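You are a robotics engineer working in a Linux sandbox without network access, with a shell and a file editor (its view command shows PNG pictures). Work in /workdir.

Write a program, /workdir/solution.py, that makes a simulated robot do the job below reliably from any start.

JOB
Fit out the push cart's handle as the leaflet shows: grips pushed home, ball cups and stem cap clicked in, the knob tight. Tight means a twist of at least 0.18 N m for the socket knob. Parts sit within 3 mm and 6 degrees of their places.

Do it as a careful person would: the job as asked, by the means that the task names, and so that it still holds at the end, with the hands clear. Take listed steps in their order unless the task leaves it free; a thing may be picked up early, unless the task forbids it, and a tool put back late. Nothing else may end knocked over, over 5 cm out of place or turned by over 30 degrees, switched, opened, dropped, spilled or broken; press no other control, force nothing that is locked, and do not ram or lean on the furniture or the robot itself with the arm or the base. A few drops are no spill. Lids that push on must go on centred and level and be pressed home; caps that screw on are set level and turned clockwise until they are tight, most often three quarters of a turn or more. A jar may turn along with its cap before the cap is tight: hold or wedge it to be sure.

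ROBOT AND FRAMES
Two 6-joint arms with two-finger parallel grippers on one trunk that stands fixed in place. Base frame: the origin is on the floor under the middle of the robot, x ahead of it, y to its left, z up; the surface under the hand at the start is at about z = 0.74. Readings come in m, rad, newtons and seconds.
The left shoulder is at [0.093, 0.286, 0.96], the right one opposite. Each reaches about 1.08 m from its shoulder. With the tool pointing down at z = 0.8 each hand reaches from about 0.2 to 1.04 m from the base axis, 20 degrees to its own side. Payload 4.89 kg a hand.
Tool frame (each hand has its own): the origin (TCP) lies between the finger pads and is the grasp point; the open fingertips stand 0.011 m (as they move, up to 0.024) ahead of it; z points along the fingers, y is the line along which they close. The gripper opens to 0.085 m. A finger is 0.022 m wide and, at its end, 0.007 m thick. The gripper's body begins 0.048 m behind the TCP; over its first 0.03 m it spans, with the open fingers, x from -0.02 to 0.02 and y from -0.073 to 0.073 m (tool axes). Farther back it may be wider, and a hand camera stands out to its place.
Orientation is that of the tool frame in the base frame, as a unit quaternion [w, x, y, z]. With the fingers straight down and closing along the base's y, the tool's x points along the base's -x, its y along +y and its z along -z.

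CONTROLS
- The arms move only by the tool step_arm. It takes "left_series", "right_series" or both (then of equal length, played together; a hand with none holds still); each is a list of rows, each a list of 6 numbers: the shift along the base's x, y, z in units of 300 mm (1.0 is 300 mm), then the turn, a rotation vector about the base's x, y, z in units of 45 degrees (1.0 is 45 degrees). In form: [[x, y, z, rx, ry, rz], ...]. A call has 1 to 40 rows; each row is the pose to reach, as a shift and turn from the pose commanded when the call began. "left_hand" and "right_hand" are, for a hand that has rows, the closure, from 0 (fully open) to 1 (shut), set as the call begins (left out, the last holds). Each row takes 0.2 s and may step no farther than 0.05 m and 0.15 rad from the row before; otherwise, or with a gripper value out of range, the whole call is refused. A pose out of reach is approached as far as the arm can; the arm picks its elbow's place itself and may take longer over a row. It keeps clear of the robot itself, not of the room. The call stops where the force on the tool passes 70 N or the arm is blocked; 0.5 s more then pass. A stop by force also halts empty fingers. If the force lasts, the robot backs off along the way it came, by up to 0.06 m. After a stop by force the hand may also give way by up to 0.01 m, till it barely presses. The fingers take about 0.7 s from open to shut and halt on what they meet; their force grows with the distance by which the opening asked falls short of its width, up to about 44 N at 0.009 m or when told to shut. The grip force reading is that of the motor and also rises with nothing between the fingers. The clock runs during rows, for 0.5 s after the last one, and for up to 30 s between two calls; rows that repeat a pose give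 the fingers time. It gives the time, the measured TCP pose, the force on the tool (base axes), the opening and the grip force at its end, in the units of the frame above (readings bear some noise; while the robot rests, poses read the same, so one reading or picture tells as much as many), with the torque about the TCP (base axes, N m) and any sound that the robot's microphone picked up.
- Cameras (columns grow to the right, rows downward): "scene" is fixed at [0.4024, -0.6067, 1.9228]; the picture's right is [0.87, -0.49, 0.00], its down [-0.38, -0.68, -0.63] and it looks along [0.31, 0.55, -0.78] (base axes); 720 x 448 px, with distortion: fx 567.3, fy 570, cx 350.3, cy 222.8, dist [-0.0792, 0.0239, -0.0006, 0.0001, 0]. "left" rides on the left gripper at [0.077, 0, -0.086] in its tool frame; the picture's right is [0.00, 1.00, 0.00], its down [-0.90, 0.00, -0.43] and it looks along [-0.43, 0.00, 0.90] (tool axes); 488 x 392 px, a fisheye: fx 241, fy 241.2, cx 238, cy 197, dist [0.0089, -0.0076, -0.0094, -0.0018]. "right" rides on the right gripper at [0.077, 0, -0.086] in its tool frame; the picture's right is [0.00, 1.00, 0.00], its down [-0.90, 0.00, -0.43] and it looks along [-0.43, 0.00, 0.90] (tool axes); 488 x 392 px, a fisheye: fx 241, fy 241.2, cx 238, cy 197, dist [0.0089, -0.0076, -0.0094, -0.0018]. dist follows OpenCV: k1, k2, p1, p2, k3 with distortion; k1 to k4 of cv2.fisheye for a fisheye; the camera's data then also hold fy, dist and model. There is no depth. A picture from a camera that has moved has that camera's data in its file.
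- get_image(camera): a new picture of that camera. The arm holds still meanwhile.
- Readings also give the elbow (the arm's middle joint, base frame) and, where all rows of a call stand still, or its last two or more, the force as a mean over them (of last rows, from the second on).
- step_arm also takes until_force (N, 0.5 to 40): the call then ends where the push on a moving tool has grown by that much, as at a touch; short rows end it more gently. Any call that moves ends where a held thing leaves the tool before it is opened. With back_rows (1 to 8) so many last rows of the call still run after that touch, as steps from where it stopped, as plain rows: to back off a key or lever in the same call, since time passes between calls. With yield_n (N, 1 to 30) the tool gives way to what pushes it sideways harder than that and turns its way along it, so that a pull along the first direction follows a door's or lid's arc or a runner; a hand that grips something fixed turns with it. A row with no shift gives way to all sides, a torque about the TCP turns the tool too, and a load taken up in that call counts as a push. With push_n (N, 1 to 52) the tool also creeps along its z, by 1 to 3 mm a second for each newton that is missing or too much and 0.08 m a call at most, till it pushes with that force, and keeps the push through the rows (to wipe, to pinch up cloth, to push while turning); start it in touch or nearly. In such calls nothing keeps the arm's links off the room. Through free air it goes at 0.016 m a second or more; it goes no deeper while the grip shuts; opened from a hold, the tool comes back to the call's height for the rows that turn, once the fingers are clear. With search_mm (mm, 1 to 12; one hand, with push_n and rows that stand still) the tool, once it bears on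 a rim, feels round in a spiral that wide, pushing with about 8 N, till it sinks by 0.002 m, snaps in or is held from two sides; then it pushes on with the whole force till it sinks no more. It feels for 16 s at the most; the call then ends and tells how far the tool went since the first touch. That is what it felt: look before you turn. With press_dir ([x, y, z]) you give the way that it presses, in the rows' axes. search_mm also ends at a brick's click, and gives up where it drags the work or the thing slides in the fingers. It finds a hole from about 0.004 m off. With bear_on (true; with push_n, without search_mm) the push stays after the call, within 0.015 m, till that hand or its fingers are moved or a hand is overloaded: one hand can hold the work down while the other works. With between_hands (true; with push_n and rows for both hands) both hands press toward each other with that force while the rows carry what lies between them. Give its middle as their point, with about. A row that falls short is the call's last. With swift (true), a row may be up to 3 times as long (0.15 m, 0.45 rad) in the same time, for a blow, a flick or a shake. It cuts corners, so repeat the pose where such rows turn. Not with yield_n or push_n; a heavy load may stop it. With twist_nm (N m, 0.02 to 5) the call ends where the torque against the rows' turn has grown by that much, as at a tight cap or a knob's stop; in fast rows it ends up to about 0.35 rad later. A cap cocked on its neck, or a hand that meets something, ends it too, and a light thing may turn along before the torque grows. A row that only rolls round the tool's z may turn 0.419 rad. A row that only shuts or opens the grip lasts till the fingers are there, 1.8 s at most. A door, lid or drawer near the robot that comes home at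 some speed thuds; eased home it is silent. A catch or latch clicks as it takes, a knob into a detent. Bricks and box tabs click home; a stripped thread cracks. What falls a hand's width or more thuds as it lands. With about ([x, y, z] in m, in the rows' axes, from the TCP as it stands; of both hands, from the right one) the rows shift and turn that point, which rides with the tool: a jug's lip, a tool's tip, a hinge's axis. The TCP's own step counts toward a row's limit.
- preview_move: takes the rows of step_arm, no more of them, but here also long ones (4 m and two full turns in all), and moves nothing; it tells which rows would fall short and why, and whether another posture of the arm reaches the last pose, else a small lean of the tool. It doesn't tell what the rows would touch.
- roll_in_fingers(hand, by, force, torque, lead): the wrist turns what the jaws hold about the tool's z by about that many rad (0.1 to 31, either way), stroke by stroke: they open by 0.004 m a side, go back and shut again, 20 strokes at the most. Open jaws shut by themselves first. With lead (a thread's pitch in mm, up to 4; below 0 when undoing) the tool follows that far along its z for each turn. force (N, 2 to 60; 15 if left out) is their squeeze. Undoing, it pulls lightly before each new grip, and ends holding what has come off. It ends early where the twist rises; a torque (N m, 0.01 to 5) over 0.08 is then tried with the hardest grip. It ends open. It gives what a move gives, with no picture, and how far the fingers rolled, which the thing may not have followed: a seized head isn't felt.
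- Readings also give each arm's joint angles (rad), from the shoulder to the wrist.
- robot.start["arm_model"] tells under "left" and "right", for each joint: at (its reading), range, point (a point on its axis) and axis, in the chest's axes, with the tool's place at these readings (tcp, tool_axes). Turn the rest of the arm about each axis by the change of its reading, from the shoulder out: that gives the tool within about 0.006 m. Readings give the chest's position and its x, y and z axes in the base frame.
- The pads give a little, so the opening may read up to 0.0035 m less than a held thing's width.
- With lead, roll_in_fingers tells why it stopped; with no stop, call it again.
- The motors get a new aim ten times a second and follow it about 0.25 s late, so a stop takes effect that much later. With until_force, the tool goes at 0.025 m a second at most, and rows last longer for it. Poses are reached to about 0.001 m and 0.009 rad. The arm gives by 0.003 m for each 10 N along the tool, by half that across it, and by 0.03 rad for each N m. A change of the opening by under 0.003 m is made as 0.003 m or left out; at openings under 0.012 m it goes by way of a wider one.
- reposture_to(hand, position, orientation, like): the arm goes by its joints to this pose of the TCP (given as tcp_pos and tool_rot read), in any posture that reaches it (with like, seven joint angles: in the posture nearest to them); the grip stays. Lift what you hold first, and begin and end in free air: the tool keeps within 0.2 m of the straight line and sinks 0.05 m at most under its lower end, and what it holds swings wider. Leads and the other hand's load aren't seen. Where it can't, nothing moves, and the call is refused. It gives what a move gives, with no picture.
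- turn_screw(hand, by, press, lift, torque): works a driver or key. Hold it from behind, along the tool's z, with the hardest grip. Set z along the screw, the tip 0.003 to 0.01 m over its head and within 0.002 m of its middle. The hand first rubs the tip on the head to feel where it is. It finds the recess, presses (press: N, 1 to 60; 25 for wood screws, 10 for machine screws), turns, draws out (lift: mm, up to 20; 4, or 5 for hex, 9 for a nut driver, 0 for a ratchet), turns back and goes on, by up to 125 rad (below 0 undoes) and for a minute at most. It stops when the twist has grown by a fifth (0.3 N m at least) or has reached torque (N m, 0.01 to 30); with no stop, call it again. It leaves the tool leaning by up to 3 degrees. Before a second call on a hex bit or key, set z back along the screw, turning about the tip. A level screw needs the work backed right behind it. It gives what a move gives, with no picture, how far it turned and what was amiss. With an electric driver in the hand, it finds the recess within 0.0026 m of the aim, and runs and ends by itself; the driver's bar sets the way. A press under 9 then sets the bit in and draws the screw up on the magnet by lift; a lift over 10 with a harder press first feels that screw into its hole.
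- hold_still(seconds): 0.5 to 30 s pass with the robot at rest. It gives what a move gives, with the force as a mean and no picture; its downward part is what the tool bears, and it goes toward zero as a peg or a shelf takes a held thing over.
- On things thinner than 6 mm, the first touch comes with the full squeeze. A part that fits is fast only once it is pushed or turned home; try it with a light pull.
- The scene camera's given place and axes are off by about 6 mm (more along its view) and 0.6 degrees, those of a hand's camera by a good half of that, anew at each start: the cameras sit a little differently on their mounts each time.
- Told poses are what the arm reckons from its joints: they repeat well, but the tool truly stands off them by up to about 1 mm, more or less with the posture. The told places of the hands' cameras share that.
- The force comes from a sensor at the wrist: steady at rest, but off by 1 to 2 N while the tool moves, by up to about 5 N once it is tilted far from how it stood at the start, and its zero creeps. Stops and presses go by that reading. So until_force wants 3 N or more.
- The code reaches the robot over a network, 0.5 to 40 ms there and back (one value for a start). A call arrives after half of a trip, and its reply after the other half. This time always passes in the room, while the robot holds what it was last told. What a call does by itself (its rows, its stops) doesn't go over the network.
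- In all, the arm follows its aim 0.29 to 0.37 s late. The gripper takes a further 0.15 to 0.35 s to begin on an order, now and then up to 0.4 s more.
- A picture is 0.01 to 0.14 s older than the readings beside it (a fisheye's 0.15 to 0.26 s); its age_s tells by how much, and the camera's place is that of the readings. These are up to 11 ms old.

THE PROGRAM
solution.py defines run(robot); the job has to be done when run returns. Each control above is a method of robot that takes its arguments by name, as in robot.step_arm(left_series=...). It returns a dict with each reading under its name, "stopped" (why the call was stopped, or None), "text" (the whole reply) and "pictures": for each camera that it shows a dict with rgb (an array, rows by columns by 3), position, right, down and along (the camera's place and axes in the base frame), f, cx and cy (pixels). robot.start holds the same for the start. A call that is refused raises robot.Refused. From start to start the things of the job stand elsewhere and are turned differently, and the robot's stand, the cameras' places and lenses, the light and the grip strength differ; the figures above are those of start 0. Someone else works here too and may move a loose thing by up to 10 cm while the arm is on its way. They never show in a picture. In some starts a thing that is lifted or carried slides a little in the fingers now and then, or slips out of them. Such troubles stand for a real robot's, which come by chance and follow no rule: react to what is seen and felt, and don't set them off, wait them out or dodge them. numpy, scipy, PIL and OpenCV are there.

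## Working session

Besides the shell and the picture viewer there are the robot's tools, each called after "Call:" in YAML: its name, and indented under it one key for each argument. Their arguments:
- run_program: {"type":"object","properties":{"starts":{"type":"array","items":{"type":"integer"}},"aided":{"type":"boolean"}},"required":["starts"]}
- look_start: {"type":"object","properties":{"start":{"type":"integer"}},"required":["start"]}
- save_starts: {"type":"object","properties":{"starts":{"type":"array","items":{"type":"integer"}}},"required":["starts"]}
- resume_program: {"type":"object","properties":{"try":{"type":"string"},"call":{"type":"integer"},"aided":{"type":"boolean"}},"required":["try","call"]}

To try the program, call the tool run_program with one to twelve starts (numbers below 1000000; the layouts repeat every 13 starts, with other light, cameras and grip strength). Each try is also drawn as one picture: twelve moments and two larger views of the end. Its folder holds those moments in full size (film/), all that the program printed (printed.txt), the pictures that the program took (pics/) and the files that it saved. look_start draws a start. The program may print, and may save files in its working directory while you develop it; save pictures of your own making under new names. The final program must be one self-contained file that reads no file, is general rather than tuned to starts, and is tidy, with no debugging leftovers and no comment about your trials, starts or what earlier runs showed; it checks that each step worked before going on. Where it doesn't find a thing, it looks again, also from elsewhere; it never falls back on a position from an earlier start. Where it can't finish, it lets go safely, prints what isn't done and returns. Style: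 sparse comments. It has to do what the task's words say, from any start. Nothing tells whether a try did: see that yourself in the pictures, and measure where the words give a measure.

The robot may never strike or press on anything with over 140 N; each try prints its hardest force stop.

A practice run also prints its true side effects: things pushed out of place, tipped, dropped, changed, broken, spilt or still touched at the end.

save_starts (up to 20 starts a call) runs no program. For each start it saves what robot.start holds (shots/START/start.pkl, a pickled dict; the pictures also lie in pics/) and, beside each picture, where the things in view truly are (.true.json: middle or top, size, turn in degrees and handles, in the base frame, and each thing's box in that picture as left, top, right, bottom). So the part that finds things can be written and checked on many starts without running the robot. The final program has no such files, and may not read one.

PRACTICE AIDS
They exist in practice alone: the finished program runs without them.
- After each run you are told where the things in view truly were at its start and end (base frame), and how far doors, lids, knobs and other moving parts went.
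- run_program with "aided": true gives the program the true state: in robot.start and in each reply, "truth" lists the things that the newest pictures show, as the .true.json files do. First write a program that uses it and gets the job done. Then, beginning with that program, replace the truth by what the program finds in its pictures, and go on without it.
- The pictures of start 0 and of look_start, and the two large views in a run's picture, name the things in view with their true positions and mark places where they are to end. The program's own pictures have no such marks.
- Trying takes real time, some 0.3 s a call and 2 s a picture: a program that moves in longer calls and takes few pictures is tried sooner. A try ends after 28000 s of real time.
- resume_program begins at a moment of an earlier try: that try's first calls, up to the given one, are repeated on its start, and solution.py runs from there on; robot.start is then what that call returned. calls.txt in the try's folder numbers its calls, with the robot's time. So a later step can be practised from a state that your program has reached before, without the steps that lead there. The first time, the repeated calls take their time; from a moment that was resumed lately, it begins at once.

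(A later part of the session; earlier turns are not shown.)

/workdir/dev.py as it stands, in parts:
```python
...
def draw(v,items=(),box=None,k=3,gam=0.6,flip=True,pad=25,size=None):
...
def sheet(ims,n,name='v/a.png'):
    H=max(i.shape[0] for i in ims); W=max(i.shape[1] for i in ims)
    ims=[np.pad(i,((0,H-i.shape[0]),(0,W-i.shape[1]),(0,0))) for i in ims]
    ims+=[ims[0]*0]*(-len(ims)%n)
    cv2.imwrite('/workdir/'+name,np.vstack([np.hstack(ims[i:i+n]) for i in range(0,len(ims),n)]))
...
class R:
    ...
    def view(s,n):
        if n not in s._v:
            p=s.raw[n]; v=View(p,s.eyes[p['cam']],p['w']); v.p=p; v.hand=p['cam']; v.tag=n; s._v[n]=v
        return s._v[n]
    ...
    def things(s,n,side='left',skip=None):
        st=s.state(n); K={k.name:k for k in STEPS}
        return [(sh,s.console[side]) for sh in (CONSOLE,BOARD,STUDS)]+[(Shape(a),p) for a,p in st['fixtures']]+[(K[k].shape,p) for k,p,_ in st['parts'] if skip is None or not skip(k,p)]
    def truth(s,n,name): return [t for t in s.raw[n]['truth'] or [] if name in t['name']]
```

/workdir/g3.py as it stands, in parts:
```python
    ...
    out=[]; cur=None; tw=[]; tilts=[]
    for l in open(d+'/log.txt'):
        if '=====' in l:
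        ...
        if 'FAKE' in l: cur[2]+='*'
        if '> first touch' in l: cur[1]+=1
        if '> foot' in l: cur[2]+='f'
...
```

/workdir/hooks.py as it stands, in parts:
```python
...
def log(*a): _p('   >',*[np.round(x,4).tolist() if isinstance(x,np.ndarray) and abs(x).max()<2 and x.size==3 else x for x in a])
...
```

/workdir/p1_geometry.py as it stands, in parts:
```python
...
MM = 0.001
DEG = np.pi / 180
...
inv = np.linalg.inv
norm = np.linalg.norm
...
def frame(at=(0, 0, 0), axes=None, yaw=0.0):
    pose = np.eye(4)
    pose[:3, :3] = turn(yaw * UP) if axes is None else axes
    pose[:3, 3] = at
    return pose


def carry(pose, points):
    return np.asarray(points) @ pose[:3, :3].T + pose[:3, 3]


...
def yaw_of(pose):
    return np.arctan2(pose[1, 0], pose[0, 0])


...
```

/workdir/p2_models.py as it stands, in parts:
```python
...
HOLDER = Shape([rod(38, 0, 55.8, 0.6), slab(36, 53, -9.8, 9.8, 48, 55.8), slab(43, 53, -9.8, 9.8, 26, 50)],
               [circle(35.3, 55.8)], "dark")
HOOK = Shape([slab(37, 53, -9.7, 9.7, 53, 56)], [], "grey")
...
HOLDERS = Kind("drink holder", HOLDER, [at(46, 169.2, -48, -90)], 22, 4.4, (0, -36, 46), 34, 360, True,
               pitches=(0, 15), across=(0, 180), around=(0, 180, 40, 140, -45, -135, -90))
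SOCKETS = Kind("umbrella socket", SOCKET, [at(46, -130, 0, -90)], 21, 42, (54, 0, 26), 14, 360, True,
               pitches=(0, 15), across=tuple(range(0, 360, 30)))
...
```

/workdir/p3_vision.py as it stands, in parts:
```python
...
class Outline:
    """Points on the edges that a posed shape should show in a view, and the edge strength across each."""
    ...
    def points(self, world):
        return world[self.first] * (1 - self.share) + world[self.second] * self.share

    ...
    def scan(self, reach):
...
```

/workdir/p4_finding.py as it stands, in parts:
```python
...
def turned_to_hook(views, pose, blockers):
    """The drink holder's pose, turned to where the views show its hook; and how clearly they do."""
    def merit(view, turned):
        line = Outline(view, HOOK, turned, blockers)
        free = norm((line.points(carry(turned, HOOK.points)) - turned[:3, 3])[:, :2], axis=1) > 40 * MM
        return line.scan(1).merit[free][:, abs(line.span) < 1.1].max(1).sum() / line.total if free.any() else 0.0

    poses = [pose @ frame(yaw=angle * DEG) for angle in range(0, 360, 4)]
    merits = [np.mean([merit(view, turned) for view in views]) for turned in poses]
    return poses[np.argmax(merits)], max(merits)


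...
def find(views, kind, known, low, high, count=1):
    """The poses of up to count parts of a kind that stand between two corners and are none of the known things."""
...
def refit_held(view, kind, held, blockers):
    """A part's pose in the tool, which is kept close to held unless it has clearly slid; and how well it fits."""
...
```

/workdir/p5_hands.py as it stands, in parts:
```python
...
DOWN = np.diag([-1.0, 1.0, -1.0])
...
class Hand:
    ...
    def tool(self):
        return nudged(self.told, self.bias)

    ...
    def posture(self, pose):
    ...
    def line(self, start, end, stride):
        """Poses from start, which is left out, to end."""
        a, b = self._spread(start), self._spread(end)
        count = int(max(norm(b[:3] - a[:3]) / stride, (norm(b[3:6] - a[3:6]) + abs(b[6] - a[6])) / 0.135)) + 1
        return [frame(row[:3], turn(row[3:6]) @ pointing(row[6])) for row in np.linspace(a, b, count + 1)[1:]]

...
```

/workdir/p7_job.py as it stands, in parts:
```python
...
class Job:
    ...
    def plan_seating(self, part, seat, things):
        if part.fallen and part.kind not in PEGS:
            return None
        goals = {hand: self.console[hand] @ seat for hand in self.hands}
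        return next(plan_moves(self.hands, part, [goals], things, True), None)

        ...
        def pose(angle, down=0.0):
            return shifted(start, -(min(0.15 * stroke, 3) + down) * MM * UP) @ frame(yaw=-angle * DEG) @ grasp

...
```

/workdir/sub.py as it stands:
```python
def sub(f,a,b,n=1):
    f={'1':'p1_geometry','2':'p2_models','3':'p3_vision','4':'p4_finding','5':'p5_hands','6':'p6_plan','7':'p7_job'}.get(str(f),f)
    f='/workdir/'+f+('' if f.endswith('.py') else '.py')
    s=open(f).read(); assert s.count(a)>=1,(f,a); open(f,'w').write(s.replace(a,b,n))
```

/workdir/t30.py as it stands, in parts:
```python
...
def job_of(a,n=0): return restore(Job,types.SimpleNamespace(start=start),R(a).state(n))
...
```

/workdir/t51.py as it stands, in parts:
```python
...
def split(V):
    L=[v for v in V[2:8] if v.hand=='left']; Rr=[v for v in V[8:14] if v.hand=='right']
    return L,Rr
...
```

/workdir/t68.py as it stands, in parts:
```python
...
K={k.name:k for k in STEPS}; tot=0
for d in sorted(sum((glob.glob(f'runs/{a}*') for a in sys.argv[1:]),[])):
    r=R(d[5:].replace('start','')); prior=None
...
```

```bash
cd /workdir && awk '/===== drink holder/{f=1} /===== umbrella socket/{f=0} f' runs/023_start67/log.txt | cut -c1-175 | grep -v "console" | tail -18; cat > t76.py <<'E'
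exec(open('dev.py').read())
for d in sorted(sum((glob.glob(f'runs/{a}*') for a in sys.argv[1:]),[])):
    r=R(d[5:].replace('start','')); L=open(d+'/log.txt').read(); prior=None
    for n in r.notes:
        if n['kind']!='drink holder': continue
        if n['what']=='grasped': prior=n
        if n['what']=='aim' and prior is not None and n['tool'][0,3]>.8 and abs(n['tool'][1,3]-.25)<.06 and n['tool'][2,3]>.825:
            P=r.view(n['n']).tool@n['held']; t=(r.truth(n['n'],'holder') or [None])[0]
            seg=L[L.index(f"\n{n['n']} look"):]; seg=seg[:seg.find('=====')]
            if t and '> first touch' in seg:
                ft=[l.split()[4] if 'first' in l else 'S'+l.split()[2] for l in seg.split('\n') if '> first touch' in l or '> searched' in l]
                pre=L[:L.index(f"\n{n['n']} look")]; fake='FAKE' in pre[pre.rfind('====='):]
                print(d[5:].replace('start',''),n['side'][0],'*'*fake,'yaw err',round(t['yaw']-yaw_of(P)/DEG,1),'pos err',((t['centre']-P[:3,3])*1e3).round(1)[:2],'tilt',t['tilt'],'grasp',round(yaw_of(inv(n['held'])@frame(axes=DOWN))/DEG),ft[:6])
            prior=None
E
python3 t76.py 021 022 023
```

```text
353 l 4 {until_force: 5} t 710.6 [0.8287, 0.2338, 0.8204] F [-0.6, -0.3, 0.3] M [0.01, -0.09, 0.03] w 0.0047 24.5
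354 l 1  t 711.5 [0.8292, 0.2326, 0.8198] F [-1.1, -0.2, -0.1] M [-0.01, -0.15, 0.0] w 0.0047 24.4
355 l 1  t 712.3 [0.8285, 0.234, 0.8208] F [0.3, -0.3, -0.1] M [0.02, 0.04, 0.02] w 0.0047 24.3
356 l 8 {until_force: 4} t 713.2 [0.8287, 0.2329, 0.8197] F [-1.1, 0.7, 1.5] M [-0.12, -0.18, 0.02] w 0.0047 24.3
   | stopped in row 2 (left hand): touch
   > first touch True 24.0 [ -0.09   0.3  -23.98   0.97   1.92   4.5 ]
357 l 2 {push_n: 10, search_mm: 8} t 724.2 [0.826, 0.2359, 0.7984] F [-0.7, -0.1, 1.6] M [0.03, -0.14, 0.01] w 0.0047 24.6
   | the left tool went since the first touch: [-0.0027, 0.0028, -0.0211]
   | stopped in row 2 (left hand): it sank and bears again, or is held from two sides
358 l 5 {until_force: 4} t 725.3 [0.8261, 0.2359, 0.7984] F [-0.1, 0.0, 1.8] M [0.03, -0.06, 0.02] w 0.0047 24.0
   | stopped in row 3 (left hand): touch
   > searched 2.81 [ 2.51 -2.7  -2.68 27.07 28.3  74.2 ]
359 l 1 {left_hand: 0.88} t 726.5 [0.8261, 0.2358, 0.7984] F [-0.3, -0.2, 1.5] M [0.0, -0.05, 0.04] w 0.0101 0.0
360 l 6  t 728.3 [0.8262, 0.2357, 0.8434] F [0.0, 0.4, 0.8] M [-0.08, -0.03, 0.03] w 0.0101 0.0
361 look left
   > seated [  1.85  -1.     0.35 -38.69 -11.68   0.  ] 0.99 0.95
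   > TRUE [0.855, 0.251, 0.77] -90.0 3
STATE 361 umbrella socket
021_35 l  yaw err -1.2 pos err [ 0.2 -9.2] tilt 0 grasp 40 ['4.07']
021_36 l  yaw err -0.5 pos err [ 0.6 -6.6] tilt 0 grasp 90 ['2.28']
021_37 l  yaw err -2.3 pos err [ 0.1 -8.2] tilt 0 grasp 40 ['21.92', 'S1.31']
021_38 l  yaw err -2.3 pos err [ 0.4 -7.7] tilt 0 grasp 40 ['22.73', 'S1.61']
021_39 l  yaw err -2.3 pos err [ 0.1 -7.9] tilt 0 grasp 40 ['22.37', 'S2.09']
021_40 l  yaw err -2.2 pos err [ 1.  -7.4] tilt 0 grasp 40 ['22.77', 'S2.16']
021_41 l  yaw err -2.0 pos err [ 0. -7.] tilt 0 grasp 40 ['21.83', 'S1.28']
021_42 l  yaw err 1.1 pos err [ 1.  -8.5] tilt 0 grasp 140 ['20.06', 'S1.8']
021_43 l  yaw err -1.2 pos err [ 0.9 -7.9] tilt 0 grasp 40 ['9.35']
021_44 l  yaw err 1.3 pos err [ 0.6 -8.7] tilt 1 grasp 140 ['2.59']
021_45 l  yaw err -1.9 pos err [-0.1 -8.2] tilt 5 grasp 40 ['18.07', 'S4.61']
021_46 l  yaw err 0.8 pos err [ 0.1 -9.6] tilt 0 grasp 140 ['15.08', 'S2.8']
022_47 l  yaw err 0.8 pos err [ -0.1 -10. ] tilt 0 grasp 140 ['3.13']
022_49 l  yaw err -1.5 pos err [ 0.2 -8.2] tilt 0 grasp 40 ['3.29']
022_50 l * yaw err -7.2 pos err [-1.9 -8.1] tilt 0 grasp 40 ['21.65', 'S16.89', '25.84', 'S3.5']
022_51 l * yaw err 4.0 pos err [-0.  -6.9] tilt 0 grasp 40 ['21.99', 'S1.89']
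022_52 l * yaw err 10.3 pos err [ 0.5 -6.5] tilt 0 grasp 40 ['22.23', 'S17.11', '22.43', 'S20.38', '23.38', 'S21.83']
022_53 l * yaw err 11.3 pos err [-0.  -7.1] tilt 0 grasp 41 ['21.96', 'S15.47', '22.65', 'S16.19', '22.03', 'S19.34']
022_54 l  yaw err -3.7 pos err [-0.9 -7.3] tilt 2 grasp 40 ['27.55', 'S16.89', '23.78', 'S3.07']
022_55 l  yaw err -1.0 pos err [ 0.5 -8.5] tilt 0 grasp 140 ['2.7']
022_56 l  yaw err -2.0 pos err [-0.4 -8.3] tilt 0 grasp 40 ['21.53', 'S1.34']
022_57 l  yaw err -1.0 pos err [ 0.6 -8.2] tilt 0 grasp 140 ['20.88', 'S2.14']
022_58 l  yaw err -3.0 pos err [-0.4 -9.6] tilt 0 grasp 40 ['21.53', 'S1.24']
023_59 l * yaw err -7.3 pos err [-0.8 -9.3] tilt 0 grasp 140 ['22.97', 'S18.16', '21.05', 'S19.9', '22.51', 'S3.91']
023_60 l  yaw err 0.9 pos err [ 1.4 -6.7] tilt 0 grasp 140 ['2.46']
023_61 l  yaw err -5.5 pos err [-1.  -7.4] tilt 0 grasp 40 ['22.71', 'S1.24']
023_62 l  yaw err -0.4 pos err [-0.7 -7.9] tilt 0 grasp 90 ['1.85']
023_63 l * yaw err 6.2 pos err [ 0.7 -7.5] tilt 0 grasp 40 ['22.23', 'S17.92', '23.59', 'S20.85', '24.58', 'S22.23']
023_64 l * yaw err -3.8 pos err [ 0.1 -9.3] tilt 0 grasp 40 ['22.43', 'S1.15']
023_65 l  yaw err -2.6 pos err [-0.2 -6.8] tilt 0 grasp 40 ['22.35', 'S1.62']
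023_66 l  yaw err -1.7 pos err [-1.3 -7.6] tilt 0 grasp 40 ['21.87', 'S1.62']
023_67 l  yaw err 9.5 pos err [ 2.  -6.1] tilt 0 grasp 40 ['22.89', 'S16.36', '23.15', 'S18.59', '23.77', 'S19.3']
023_68 l  yaw err -0.1 pos err [-1.1 -8. ] tilt 0 grasp 140 ['2.89']
023_69 l  yaw err -2.2 pos err [ 0.1 -8.9] tilt 0 grasp 40 ['22.39', 'S1.2']
023_70 l * yaw err 5.7 pos err [ 0.9 -7.9] tilt 0 grasp 140 ['22.75', 'S1.64']
```

```bash
cd /workdir && cat > t77.py <<'E'
exec(open('dev.py').read())
ims=[]
for a in ('021_42','021_44','021_46','022_47','022_55','022_57','023_59','023_60','023_68','023_70','021_36','023_62'):
    r=R(a); prior=None
    for n in r.notes:
        if n['kind']!='drink holder': continue
        if n['what']=='grasped': prior=n
        if n['what']=='aim' and prior is not None and n['tool'][0,3]>.8 and abs(n['tool'][1,3]-.25)<.06 and n['tool'][2,3]>.825:
            v=r.view(n['n']); th=r.things(n['n'],n['side'],lambda q,p:q=='drink holder'); t=r.truth(n['n'],'holder')[0]
            held,s=refit_held(v,HOLDERS,n['held'],th); P=v.tool@held
            ms=[]
            for y in np.arange(-14,14.1,1):
                T=P@frame(yaw=y*DEG); line=Outline(v,HOLDER,T,th,1.5); free=norm((line.points(carry(T,HOLDER.points))-T[:3,3])[:,:2],axis=1)>40*MM
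                ms.append(line.scan(1).merit[free][:,abs(line.span)<0.8].max(1).mean() if free.any() else 0)
            ms=np.array(ms); print(a,'true',round(t['yaw']-yaw_of(P)/DEG,1),'best',ms.argmax()-14,ms.max().round(2),'n',free.sum(),(ms*100).round().astype(int).tolist())
            ims.append(draw(v,[(HOLDER,P)],k=2,size=(240,220))); prior=None
sheet(ims,4)
E
python3 t77.py
```

```text
021_42 true 0.9 best 0 0.4 n 73 [15, 15, 15, 21, 23, 22, 18, 16, 17, 18, 21, 22, 25, 33, 40, 39, 29, 22, 17, 15, 14, 13, 14, 14, 15, 14, 11, 12, 12]
021_44 true 1.3 best 1 0.46 n 76 [17, 19, 19, 21, 26, 25, 20, 19, 19, 19, 22, 24, 25, 31, 43, 46, 35, 24, 20, 19, 17, 15, 14, 15, 15, 15, 14, 14, 14]
021_46 true 0.8 best 1 0.46 n 73 [20, 19, 21, 20, 22, 26, 25, 22, 18, 20, 20, 22, 26, 31, 41, 46, 41, 25, 21, 20, 19, 17, 16, 17, 17, 17, 16, 16, 16]
022_47 true 0.9 best 1 0.44 n 76 [17, 18, 17, 18, 24, 26, 24, 20, 18, 20, 19, 22, 28, 36, 44, 44, 34, 23, 21, 18, 15, 15, 16, 16, 16, 14, 13, 14, 14]
022_55 true -0.7 best 0 0.46 n 77 [15, 16, 15, 18, 23, 23, 20, 17, 19, 19, 20, 23, 34, 45, 46, 33, 22, 19, 17, 14, 13, 15, 16, 15, 12, 12, 13, 13, 12]
022_57 true -1.0 best -2 0.43 n 79 [17, 16, 18, 22, 24, 22, 19, 20, 21, 19, 23, 32, 43, 43, 31, 21, 19, 19, 18, 16, 16, 16, 17, 16, 15, 15, 15, 15, 13]
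023_59 true -7.5 best -7 0.28 n 72 [15, 14, 13, 16, 17, 20, 25, 28, 24, 19, 17, 16, 16, 15, 12, 11, 11, 12, 11, 10, 8, 9, 11, 12, 12, 11, 11, 11, 11]
023_60 true 0.6 best 0 0.41 n 76 [14, 14, 14, 14, 13, 15, 16, 15, 14, 14, 15, 15, 22, 32, 41, 39, 23, 16, 13, 11, 11, 13, 14, 13, 13, 12, 13, 12, 11]
023_68 true -0.2 best 0 0.37 n 73 [14, 14, 13, 12, 13, 14, 16, 17, 13, 13, 12, 14, 21, 32, 37, 36, 23, 16, 14, 13, 12, 12, 12, 12, 13, 13, 11, 11, 12]
023_70 true 5.5 best 6 0.48 n 73 [13, 11, 12, 13, 16, 18, 15, 15, 17, 15, 17, 18, 19, 18, 17, 18, 27, 30, 34, 44, 48, 42, 26, 19, 18, 19, 19, 19, 19]
021_36 true -0.6 best 0 0.54 n 52 [15, 14, 16, 20, 21, 22, 21, 22, 22, 24, 26, 31, 39, 49, 54, 53, 47, 38, 29, 28, 28, 25, 24, 24, 25, 24, 22, 20, 21]
023_62 true -0.6 best 0 0.56 n 51 [16, 16, 18, 21, 24, 25, 26, 25, 22, 23, 27, 32, 45, 52, 56, 55, 49, 37, 27, 26, 27, 26, 25, 24, 24, 24, 24, 21, 20]
```

View /workdir/v/a.png

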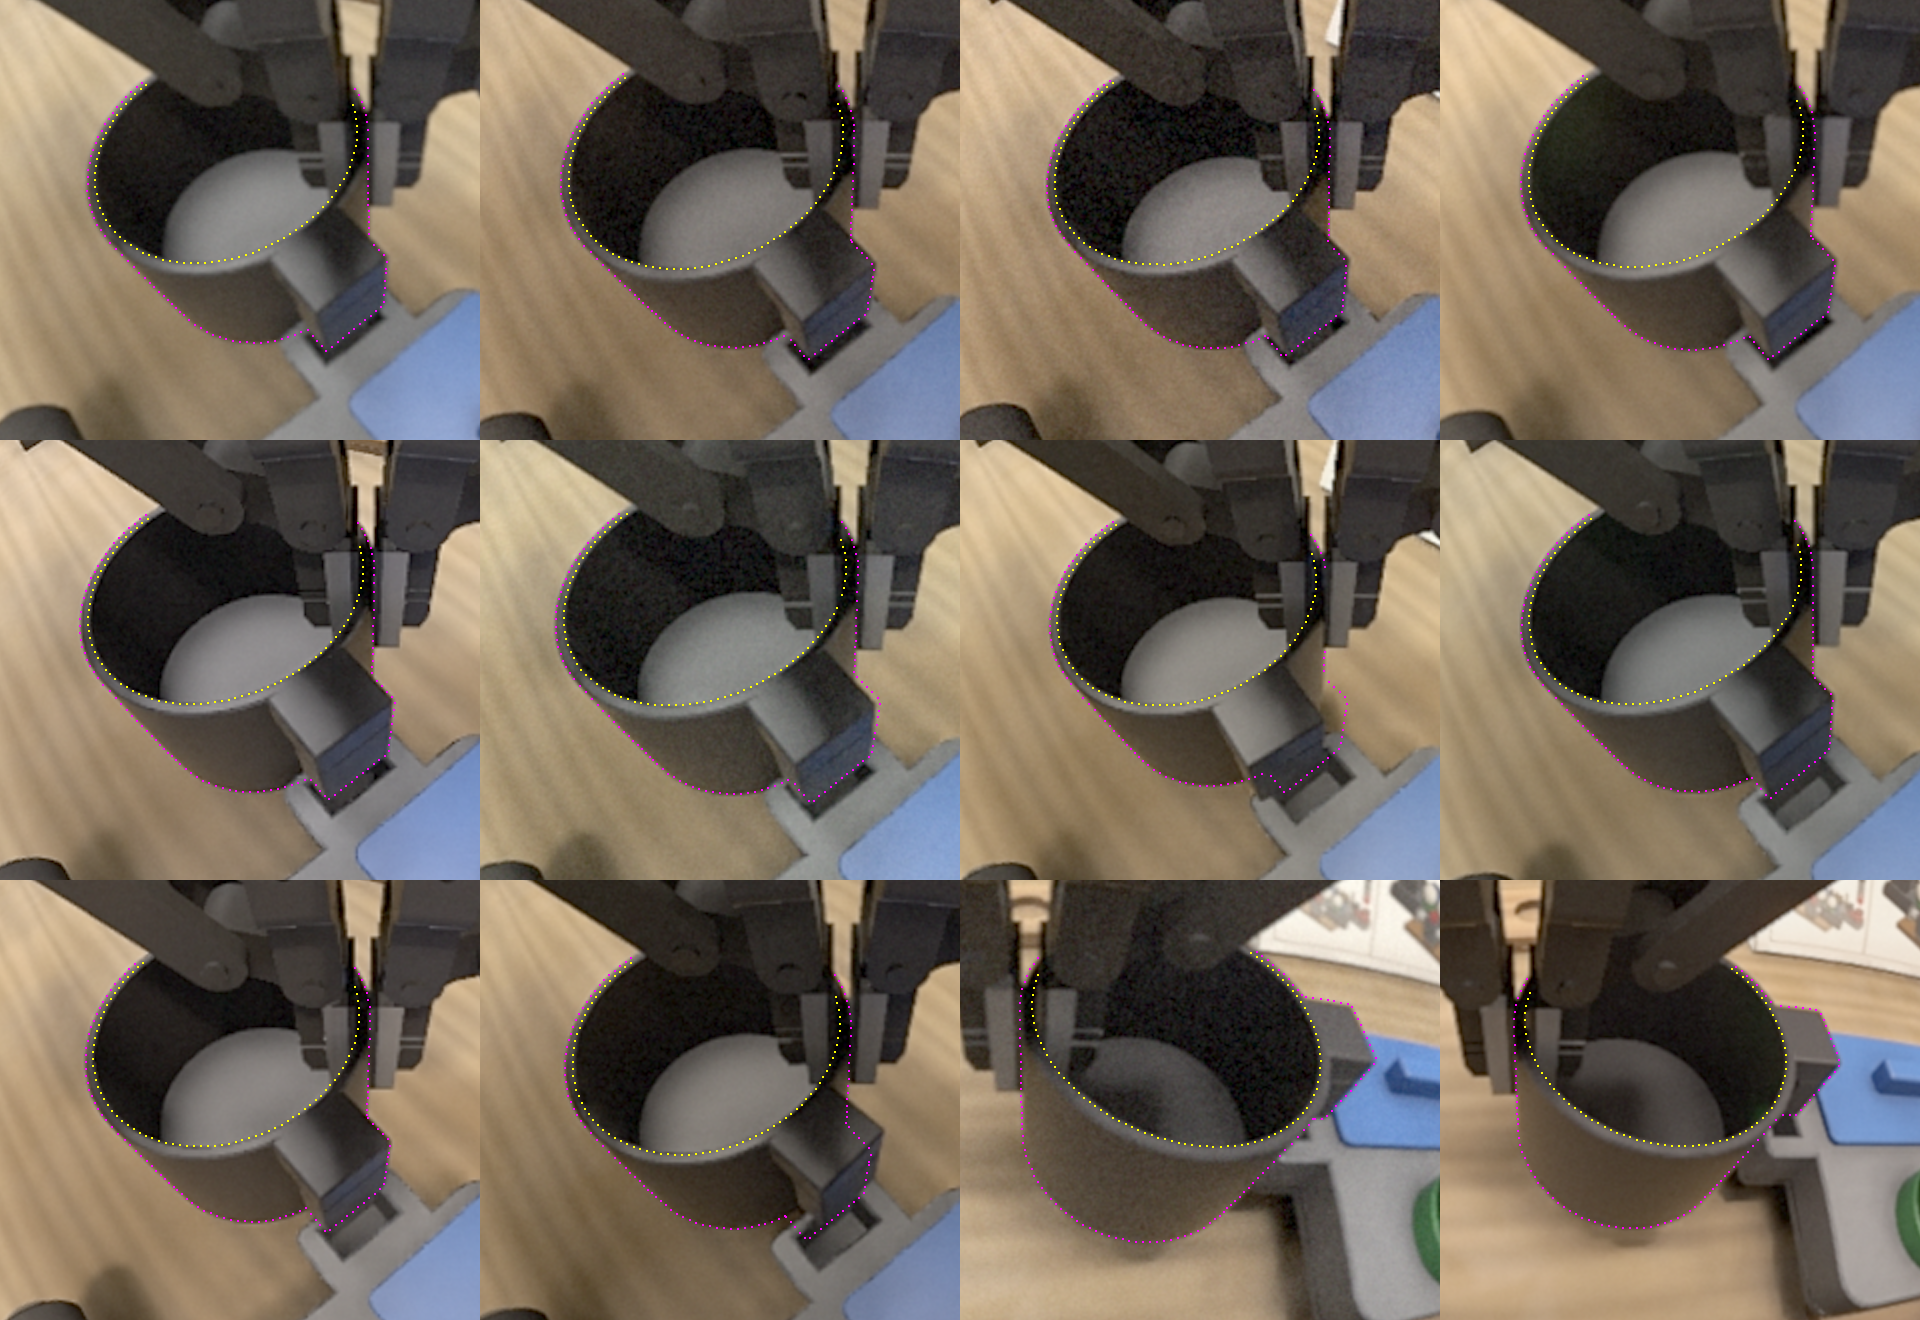

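```bash
cd /workdir && python3 - <<'E'
from sub import sub
sub(4,'''def turned_to_hook(views, pose, blockers):
    """The drink holder's pose, turned to where the views show its hook; and how clearly they do."""
    def merit(view, turned):
        line = Outline(view, HOOK, turned, blockers)''','''def turned_to_hook(views, pose, blockers, angles):
    """The drink holder's pose, turned to where the views show its hook; and how clearly they do."""
    def merit(view, turned):
        line = Outline(view, HOOK, turned, blockers)''')
sub(4,"for angle in range(0, 360, 4)]\n    merits","for angle in angles]\n    merits")
sub(4,"turned_to_hook(views, pose, blockers)\n","turned_to_hook(views, pose, blockers, range(0, 360, 4))\n")
E
cat > t78.py <<'E'
exec(open('dev.py').read())
for d in sorted(sum((glob.glob(f'runs/{a}*') for a in sys.argv[1:]),[])):
    a=d[5:].replace('start',''); r=R(a); prior=None
    for n in r.notes:
        if n['kind']!='drink holder': continue
        if n['what']=='grasped': prior=n
        if n['what']=='aim' and prior is not None:
            v=r.view(n['n']); th=r.things(n['n'],n['side'],lambda q,p:q=='drink holder'); t=(r.truth(n['n'],'holder') or [None])[0]
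            held,s=refit_held(v,HOLDERS,n['held'],th); P=v.tool@held; prior=None
            if t is None: continue
            T,m=turned_to_hook([v],P,th,range(-15,16)); hx=carry(held,HOOK.middle)*1e3
            if hx[0]>-10 or m>.17: print(a,hx[:2].round(),'true',round((t['yaw']-yaw_of(P)/DEG+180)%360-180,1),'got',round(yaw_of(inv(P)@T)/DEG),round(m,2))
E
python3 t78.py 021 022 023
```

```text
021_36 [ -1. -81.] true -0.6 got 0 0.31
021_42 [34.  7.] true 0.9 got 0 0.3
021_44 [35.  7.] true 1.3 got 1 0.34
021_46 [34.  7.] true -0.3 got 0 0.3
021_46 [35.  7.] true 0.8 got 1 0.34
022_47 [35.  7.] true 0.9 got 1 0.31
022_55 [34.  7.] true -0.7 got 0 0.35
022_57 [34.  7.] true -1.0 got -1 0.33
023_59 [34.  7.] true -0.0 got 0 0.31
023_59 [34.  7.] true -7.5 got -7 0.3
023_60 [34.  7.] true 0.6 got 0 0.34
023_62 [ -1. -81.] true -0.6 got 1 0.36
023_68 [34.  7.] true -0.2 got 0 0.32
023_70 [34.  7.] true 5.5 got 6 0.29
```

```bash
cd /workdir && python3 - <<'E'
from sub import sub
sub(4,'''for lean in range(-10, 11, 5)]
    return max(fits, key=lambda fit: fit[1] - fit[2])[:2]
''','''for lean in range(-10, 11, 5)]
    best, support, _ = max(fits, key=lambda fit: fit[1] - fit[2])
    if kind is HOLDERS:
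        turned, merit = turned_to_hook([view], view.tool @ best, blockers, range(-15, 16))
        best = inv(view.tool) @ turned if merit > 0.2 else best
    return best, support
''')
sub(6,'''        cost = abs(pitch) / 30 + 0.1 * kind.around.index(around) + 0.3 * alongs.index(along) + 0.15 * shallow
        yield frame(yaw=around * DEG) @ frame(point * MM, axes), cost + 0.6 * abs(np.cos(across * DEG)) * (kind is SOCKETS)
''','''        grasp = frame(yaw=around * DEG) @ frame(point * MM, axes)
        cost = abs(pitch) / 30 + 0.1 * kind.around.index(around) + 0.3 * alongs.index(along) + 0.15 * shallow
        hook_hidden = kind is HOLDERS and seating and carry(inv(grasp), HOOK.middle)[0] < -0.015
        yield grasp, cost + hook_hidden + 0.6 * abs(np.cos(across * DEG)) * (kind is SOCKETS)
''')
E
cat > t79.py <<'E'
__name__='x'
exec(open('t30.py').read())
def log(*a): pass
for d in sorted(sum((glob.glob(f'runs/{a}*') for a in sys.argv[1:]),[])):
    a=d[5:].replace('start',''); r=R(a)
    n=[int(l.split()[1]) for l in open(d+'/log.txt') if l.startswith('STATE') and 'holder' in l][0]
    job=job_of(a,n); part=[p for p in job.parts if p.kind is HOLDERS][0]
    plan=job.plan_seating(part,HOLDERS.seats[0],job.things(but=[part]))
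    print(a,plan.hand.side,(carry(inv(plan.grasp),HOOK.middle)*1e3).round(),round(plan.room*1e3),round(plan.cost,2),'roll',[round(plan.hand.posture(T).roll,2) for T in (part.pose@plan.spin@plan.grasp,plan.goal@plan.grasp)])
E
timeout 500 python3 t79.py 023
```

```text
023_59 left [34.  7.  4.] 15 0.69 roll [np.float64(0.61), np.float64(0.93)]
023_60 left [34.  7.  4.] 15 0.68 roll [np.float64(0.57), np.float64(0.93)]
023_61 left [  0. -81.   4.] 15 0.67 roll [np.float64(-0.28), np.float64(-0.01)]
023_62 left [  0. -81.   4.] 15 0.67 roll [np.float64(-0.26), np.float64(-0.01)]
023_63 left [  0. -81.   4.] 15 0.6 roll [np.float64(-0.0), np.float64(-0.01)]
023_64 left [  0. -81.   4.] 15 0.64 roll [np.float64(-0.16), np.float64(-0.01)]
023_65 left [  0. -81.   4.] 15 0.62 roll [np.float64(-0.05), np.float64(-0.01)]
023_66 left [  0. -81.   4.] 15 0.68 roll [np.float64(-0.31), np.float64(-0.01)]
023_67 left [  0. -81.   4.] 15 0.64 roll [np.float64(-0.15), np.float64(-0.01)]
023_68 left [34.  7.  4.] 15 0.64 roll [np.float64(0.42), np.float64(0.94)]
023_69 left [  0. -81.   4.] 15 0.69 roll [np.float64(-0.34), np.float64(-0.01)]
023_70 left [34.  7.  4.] 15 0.63 roll [np.float64(0.4), np.float64(0.93)]
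```

```bash
cd /workdir && ls && wc -l p*.py
```

```text
alt1.py
base.py
build.py
cal.pkl
cal_cam.pkl
cal_tool.pkl
dev.py
e1.py
e2.py
e3.py
e4.py
e5.py
fit0.py
g.sh
g2.sh
g3.py
geo.py
hooks.py
o1.txt
o2.txt
old
ov.py
p1_geometry.py
p2_models.py
p3_vision.py
p4_finding.py
p5_hands.py
p6_plan.py
p7_job.py
pics
runs
shots
slides.py
solution.py
start0
stats.py
sub.py
t1.py
t10.py
t11.py
t12.py
t13.py
t14.py
t15.py
t16.py
t17.py
t18.py
t2.py
t20.py
t21.py
t22.py
t23.py
t24.py
t3.py
t30.py
t31.py
t32.py
t33.py
t34.py
t35.py
t36.py
t37.py
t38.py
t39.py
t4.py
t40.py
t41.py
t42.py
t43.py
t44.py
t45.py
t46.py
t47.py
t48.py
t49.py
t5.py
t50.py
t51.py
t52.py
t53.py
t54.py
t55.py
t56.py
t57.py
t6.py
t60.py
t61.py
t62.py
t63.py
t64.py
t65.py
t66.py
t67.py
t68.py
t7.py
t70.py
t71.py
t72.py
t73.py
t74.py
t75.py
t76.py
t77.py
t78.py
t79.py
t8.py
t9.py
top.py
v
x1.py
   192 p1_geometry.py
   139 p2_models.py
   289 p3_vision.py
   333 p4_finding.py
   176 p5_hands.py
   410 p6_plan.py
   563 p7_job.py
  2102 total
```

```bash
cd /workdir && grep -n "standing_grasps" -A45 p6*.py p7*.py p5*.py | head -200
```

```text
p6_plan.py:79:def standing_grasps(kind, seating):
p6_plan.py-80-    """The tool's poses in a part's frame, each with a cost. Shallow ones will do to move it aside."""
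p6_plan.py-81-    ahead = finger_joints(kind.width * MM)[1]
p6_plan.py-82-    pitches = (0,) if seating and kind is KNOBS else kind.pitches
p6_plan.py-83-    alongs = kind.along + (6, -6) * (not seating and kind in (CAPS, CUPS, KNOBS))
p6_plan.py-84-    for pitch, across, around, along, shallow in itertools.product(pitches, kind.across, kind.around, alongs,
p6_plan.py-85-                                                                   (0,) if seating else (0, 3.5, 6.5)):
p6_plan.py-86-        axes = pointing(across * DEG, pitch * DEG)
p6_plan.py-87-        beyond = (kind.hold[2] - kind.tip - shallow - 11 * abs(np.sin(pitch * DEG))) / np.cos(pitch * DEG)
p6_plan.py-88-        point = np.add(kind.hold, [along, 0, 0]) + (beyond - ahead) * axes[:, 2]
p6_plan.py-89-        grasp = frame(yaw=around * DEG) @ frame(point * MM, axes)
p6_plan.py-90-        cost = abs(pitch) / 30 + 0.1 * kind.around.index(around) + 0.3 * alongs.index(along) + 0.15 * shallow
p6_plan.py-91-        hook_hidden = kind is HOLDERS and seating and carry(inv(grasp), HOOK.middle)[0] < -0.015
p6_plan.py-92-        yield grasp, cost + hook_hidden + 0.6 * abs(np.cos(across * DEG)) * (kind is SOCKETS)
p6_plan.py-93-
p6_plan.py-94-
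p6_plan.py-95-def resting_tilt(kind, grasp):
p6_plan.py-96-    """The least tilt, in degrees, at which a part can be put down out of a grasp."""
p6_plan.py-97-    slant = 180 - tilt_of(grasp)
p6_plan.py-98-    return 0 if slant < (36 if kind is HOLDERS else 61) else 90 if slant < 136 else 180
p6_plan.py-99-
p6_plan.py-100-
p6_plan.py-101-def pinches(part):
p6_plan.py-102-    """Grasps anywhere along a lying peg, which will do to fetch it into the open."""
p6_plan.py-103-    kind, pose = part.kind, part.pose
p6_plan.py-104-    ahead, length = finger_joints(0.012)[1], kind.shape.points[:, 2].max()
p6_plan.py-105-    floor = carry(pose, kind.shape.points)[:, 2].min() + 1.2 * MM
p6_plan.py-106-    edge = np.c_[np.linspace(-11, 11, 12), np.zeros(12), np.full(12, ahead)] * MM
p6_plan.py-107-    for z, yaw, pitch, roll in itertools.product(np.arange(-0.006, length + 0.007, 0.008), (0, 180),
p6_plan.py-108-                                                 (0, 8, -8, 15, -15, 25, -25, 35, -35), (0, 10, -10)):
p6_plan.py-109-        axes = pointing(np.arctan2(pose[1, 2], pose[0, 2]) + yaw * DEG, pitch * DEG) @ turn([roll * DEG, 0, 0])
p6_plan.py-110-        tool = frame(carry(pose, z * UP) - ahead * MM * axes[:, 2], axes)
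p6_plan.py-111-        tool = shifted(tool, (floor + abs(axes[2, 1]) * (kind.width + 20) / 2 * MM - carry(tool, edge)[:, 2].min()) * UP)
p6_plan.py-112-        along = carry(inv(pose) @ tool, edge)[carry(tool, edge)[:, 2] < carry(tool, edge)[:, 2].min() + 2 * MM, 2]
p6_plan.py-113-        if ((along > 2 * MM) & (along < length - (0.014 if kind is PENCILS else 0))).sum() > 1:
p6_plan.py-114-            yield inv(pose) @ tool, (pitch / 35) ** 2 + abs(roll) / 5 + 30 * abs(along.mean() - 0.7 * length)
p6_plan.py-115-
p6_plan.py-116-
p6_plan.py-117-def fallen_grasps(part, seating):
p6_plan.py-118-    """Grasps of a part on its side or its head. Slanting ones turn it up, a quarter turn at a time."""
p6_plan.py-119-    kind, pose = part.kind, part.pose
p6_plan.py-120-    ahead = finger_joints(kind.width * MM)[1] * MM
p6_plan.py-121-    tips = np.array([[11 * MM, 0, ahead], [-11 * MM, 0, ahead]])
p6_plan.py-122-    floor = carry(pose, kind.shape.points)[:, 2].min() + 2 * MM
p6_plan.py-123-    bearing = np.arctan2(pose[1, 2], pose[0, 2])
p6_plan.py-124-    lowers = (0,) if seating else (0, -8, 8) if kind in SQUAT else (0, 20, 35)
--
p6_plan.py:213:        fallen_grasps(part, seating) if part.fallen else standing_grasps(kind, seating), key=lambda entry: entry[1])
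p6_plan.py-214-    upstanding, itself = [(shape, pose) for shape, pose in things if shape.colour], [(kind.shape, part.pose)]
p6_plan.py-215-
p6_plan.py-216-    @lru_cache(maxsize=None)
p6_plan.py-217-    def best_take(hand, index):
p6_plan.py-218-        def room_of(label, poses):
p6_plan.py-219-            opening, path = label[1], raised(poses[0], 0, 12, 25, 45)
p6_plan.py-220-            if part.fallen and kind is not HOLDERS and clearance(hand_points(round(opening / MM)), path, itself) < 0:
p6_plan.py-221-                return -1
p6_plan.py-222-            room = hand_room(hand, path, opening, things) - (opening < width + 0.01) * MM
p6_plan.py-223-            unseen = room > 2 * TIGHT and hidden(kind.shape, part.pose, *raised(poses[0], 35), upstanding) > 0.3
p6_plan.py-224-            return 2 * TIGHT if unseen else room
p6_plan.py-225-
p6_plan.py-226-        grasp, options = grasps[index][0], []
p6_plan.py-227-        span = np.ptp(kind.shape.points[:, 2]) if abs(grasp[2, 1]) > 0.9 else width
p6_plan.py-228-        for spin, cost in symmetries(part, seating):
p6_plan.py-229-            options += [(cost, (spin, span + spare * MM), [part.pose @ spin @ grasp]) for spare in (16, 8)]
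p6_plan.py-230-            options += [(cost + 0.5, (spin, span + 5 * MM), options[-1][2])] * (not seating)
p6_plan.py-231-        return (0, (np.eye(4), width), ROOMY) if holder else best_of(hand, options, room_of, part.failures, TIGHT * seating)
p6_plan.py-232-
p6_plan.py-233-    def best_put(hand, grasp, goal):
p6_plan.py-234-        def room_of(pose, poses):
p6_plan.py-235-            room = hand_room(hand, poses + raised(poses[-1], 20, 45) + raised(poses[0], 20), width + 6 * MM, things)
p6_plan.py-236-            return room if seating else min(room, clearance(kind.shape.skin(4 * MM), [pose], things) - 4 * MM)
p6_plan.py-237-
p6_plan.py-238-        return best_of(hand, [(cost, pose, [step @ grasp for step in (lane(kind, pose) if seating else [pose])])
p6_plan.py-239-                              for pose, cost in placings(kind, goal, grasp, seating)], room_of, part.failures)
p6_plan.py-240-
p6_plan.py-241-    for goals in places:
p6_plan.py-242-        best = None
p6_plan.py-243-        for (index, (grasp, cost)), hand in itertools.product(enumerate(grasps), holder or hands):
p6_plan.py-244-            if best and best.cost <= cost:
p6_plan.py-245-                break
p6_plan.py-246-            take_cost, take, room = best_take(hand, index)
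p6_plan.py-247-            if take and (best is None or cost + take_cost < best.cost):
p6_plan.py-248-                put_cost, goal, _ = best_put(hand, grasp, goals[hand])
p6_plan.py-249-                if goal is not None and (best is None or cost + take_cost + put_cost < best.cost):
p6_plan.py-250-                    best = Plan(hand, grasp, take[0], goal, take[1], room, cost + take_cost + put_cost)
p6_plan.py-251-        if best:
p6_plan.py-252-            yield best
p6_plan.py-253-
p6_plan.py-254-
p6_plan.py-255-def touches(part):
p6_plan.py-256-    """Poses in which the shut fingertips bear on a ridge of a part, each with a cost."""
p6_plan.py-257-    shape, ahead = part.kind.shape, finger_joints(0)[1]
p6_plan.py-258-    skin, spots = (carry(part.pose, shape.skin(spacing * MM)) for spacing in (1.5, 4))
```

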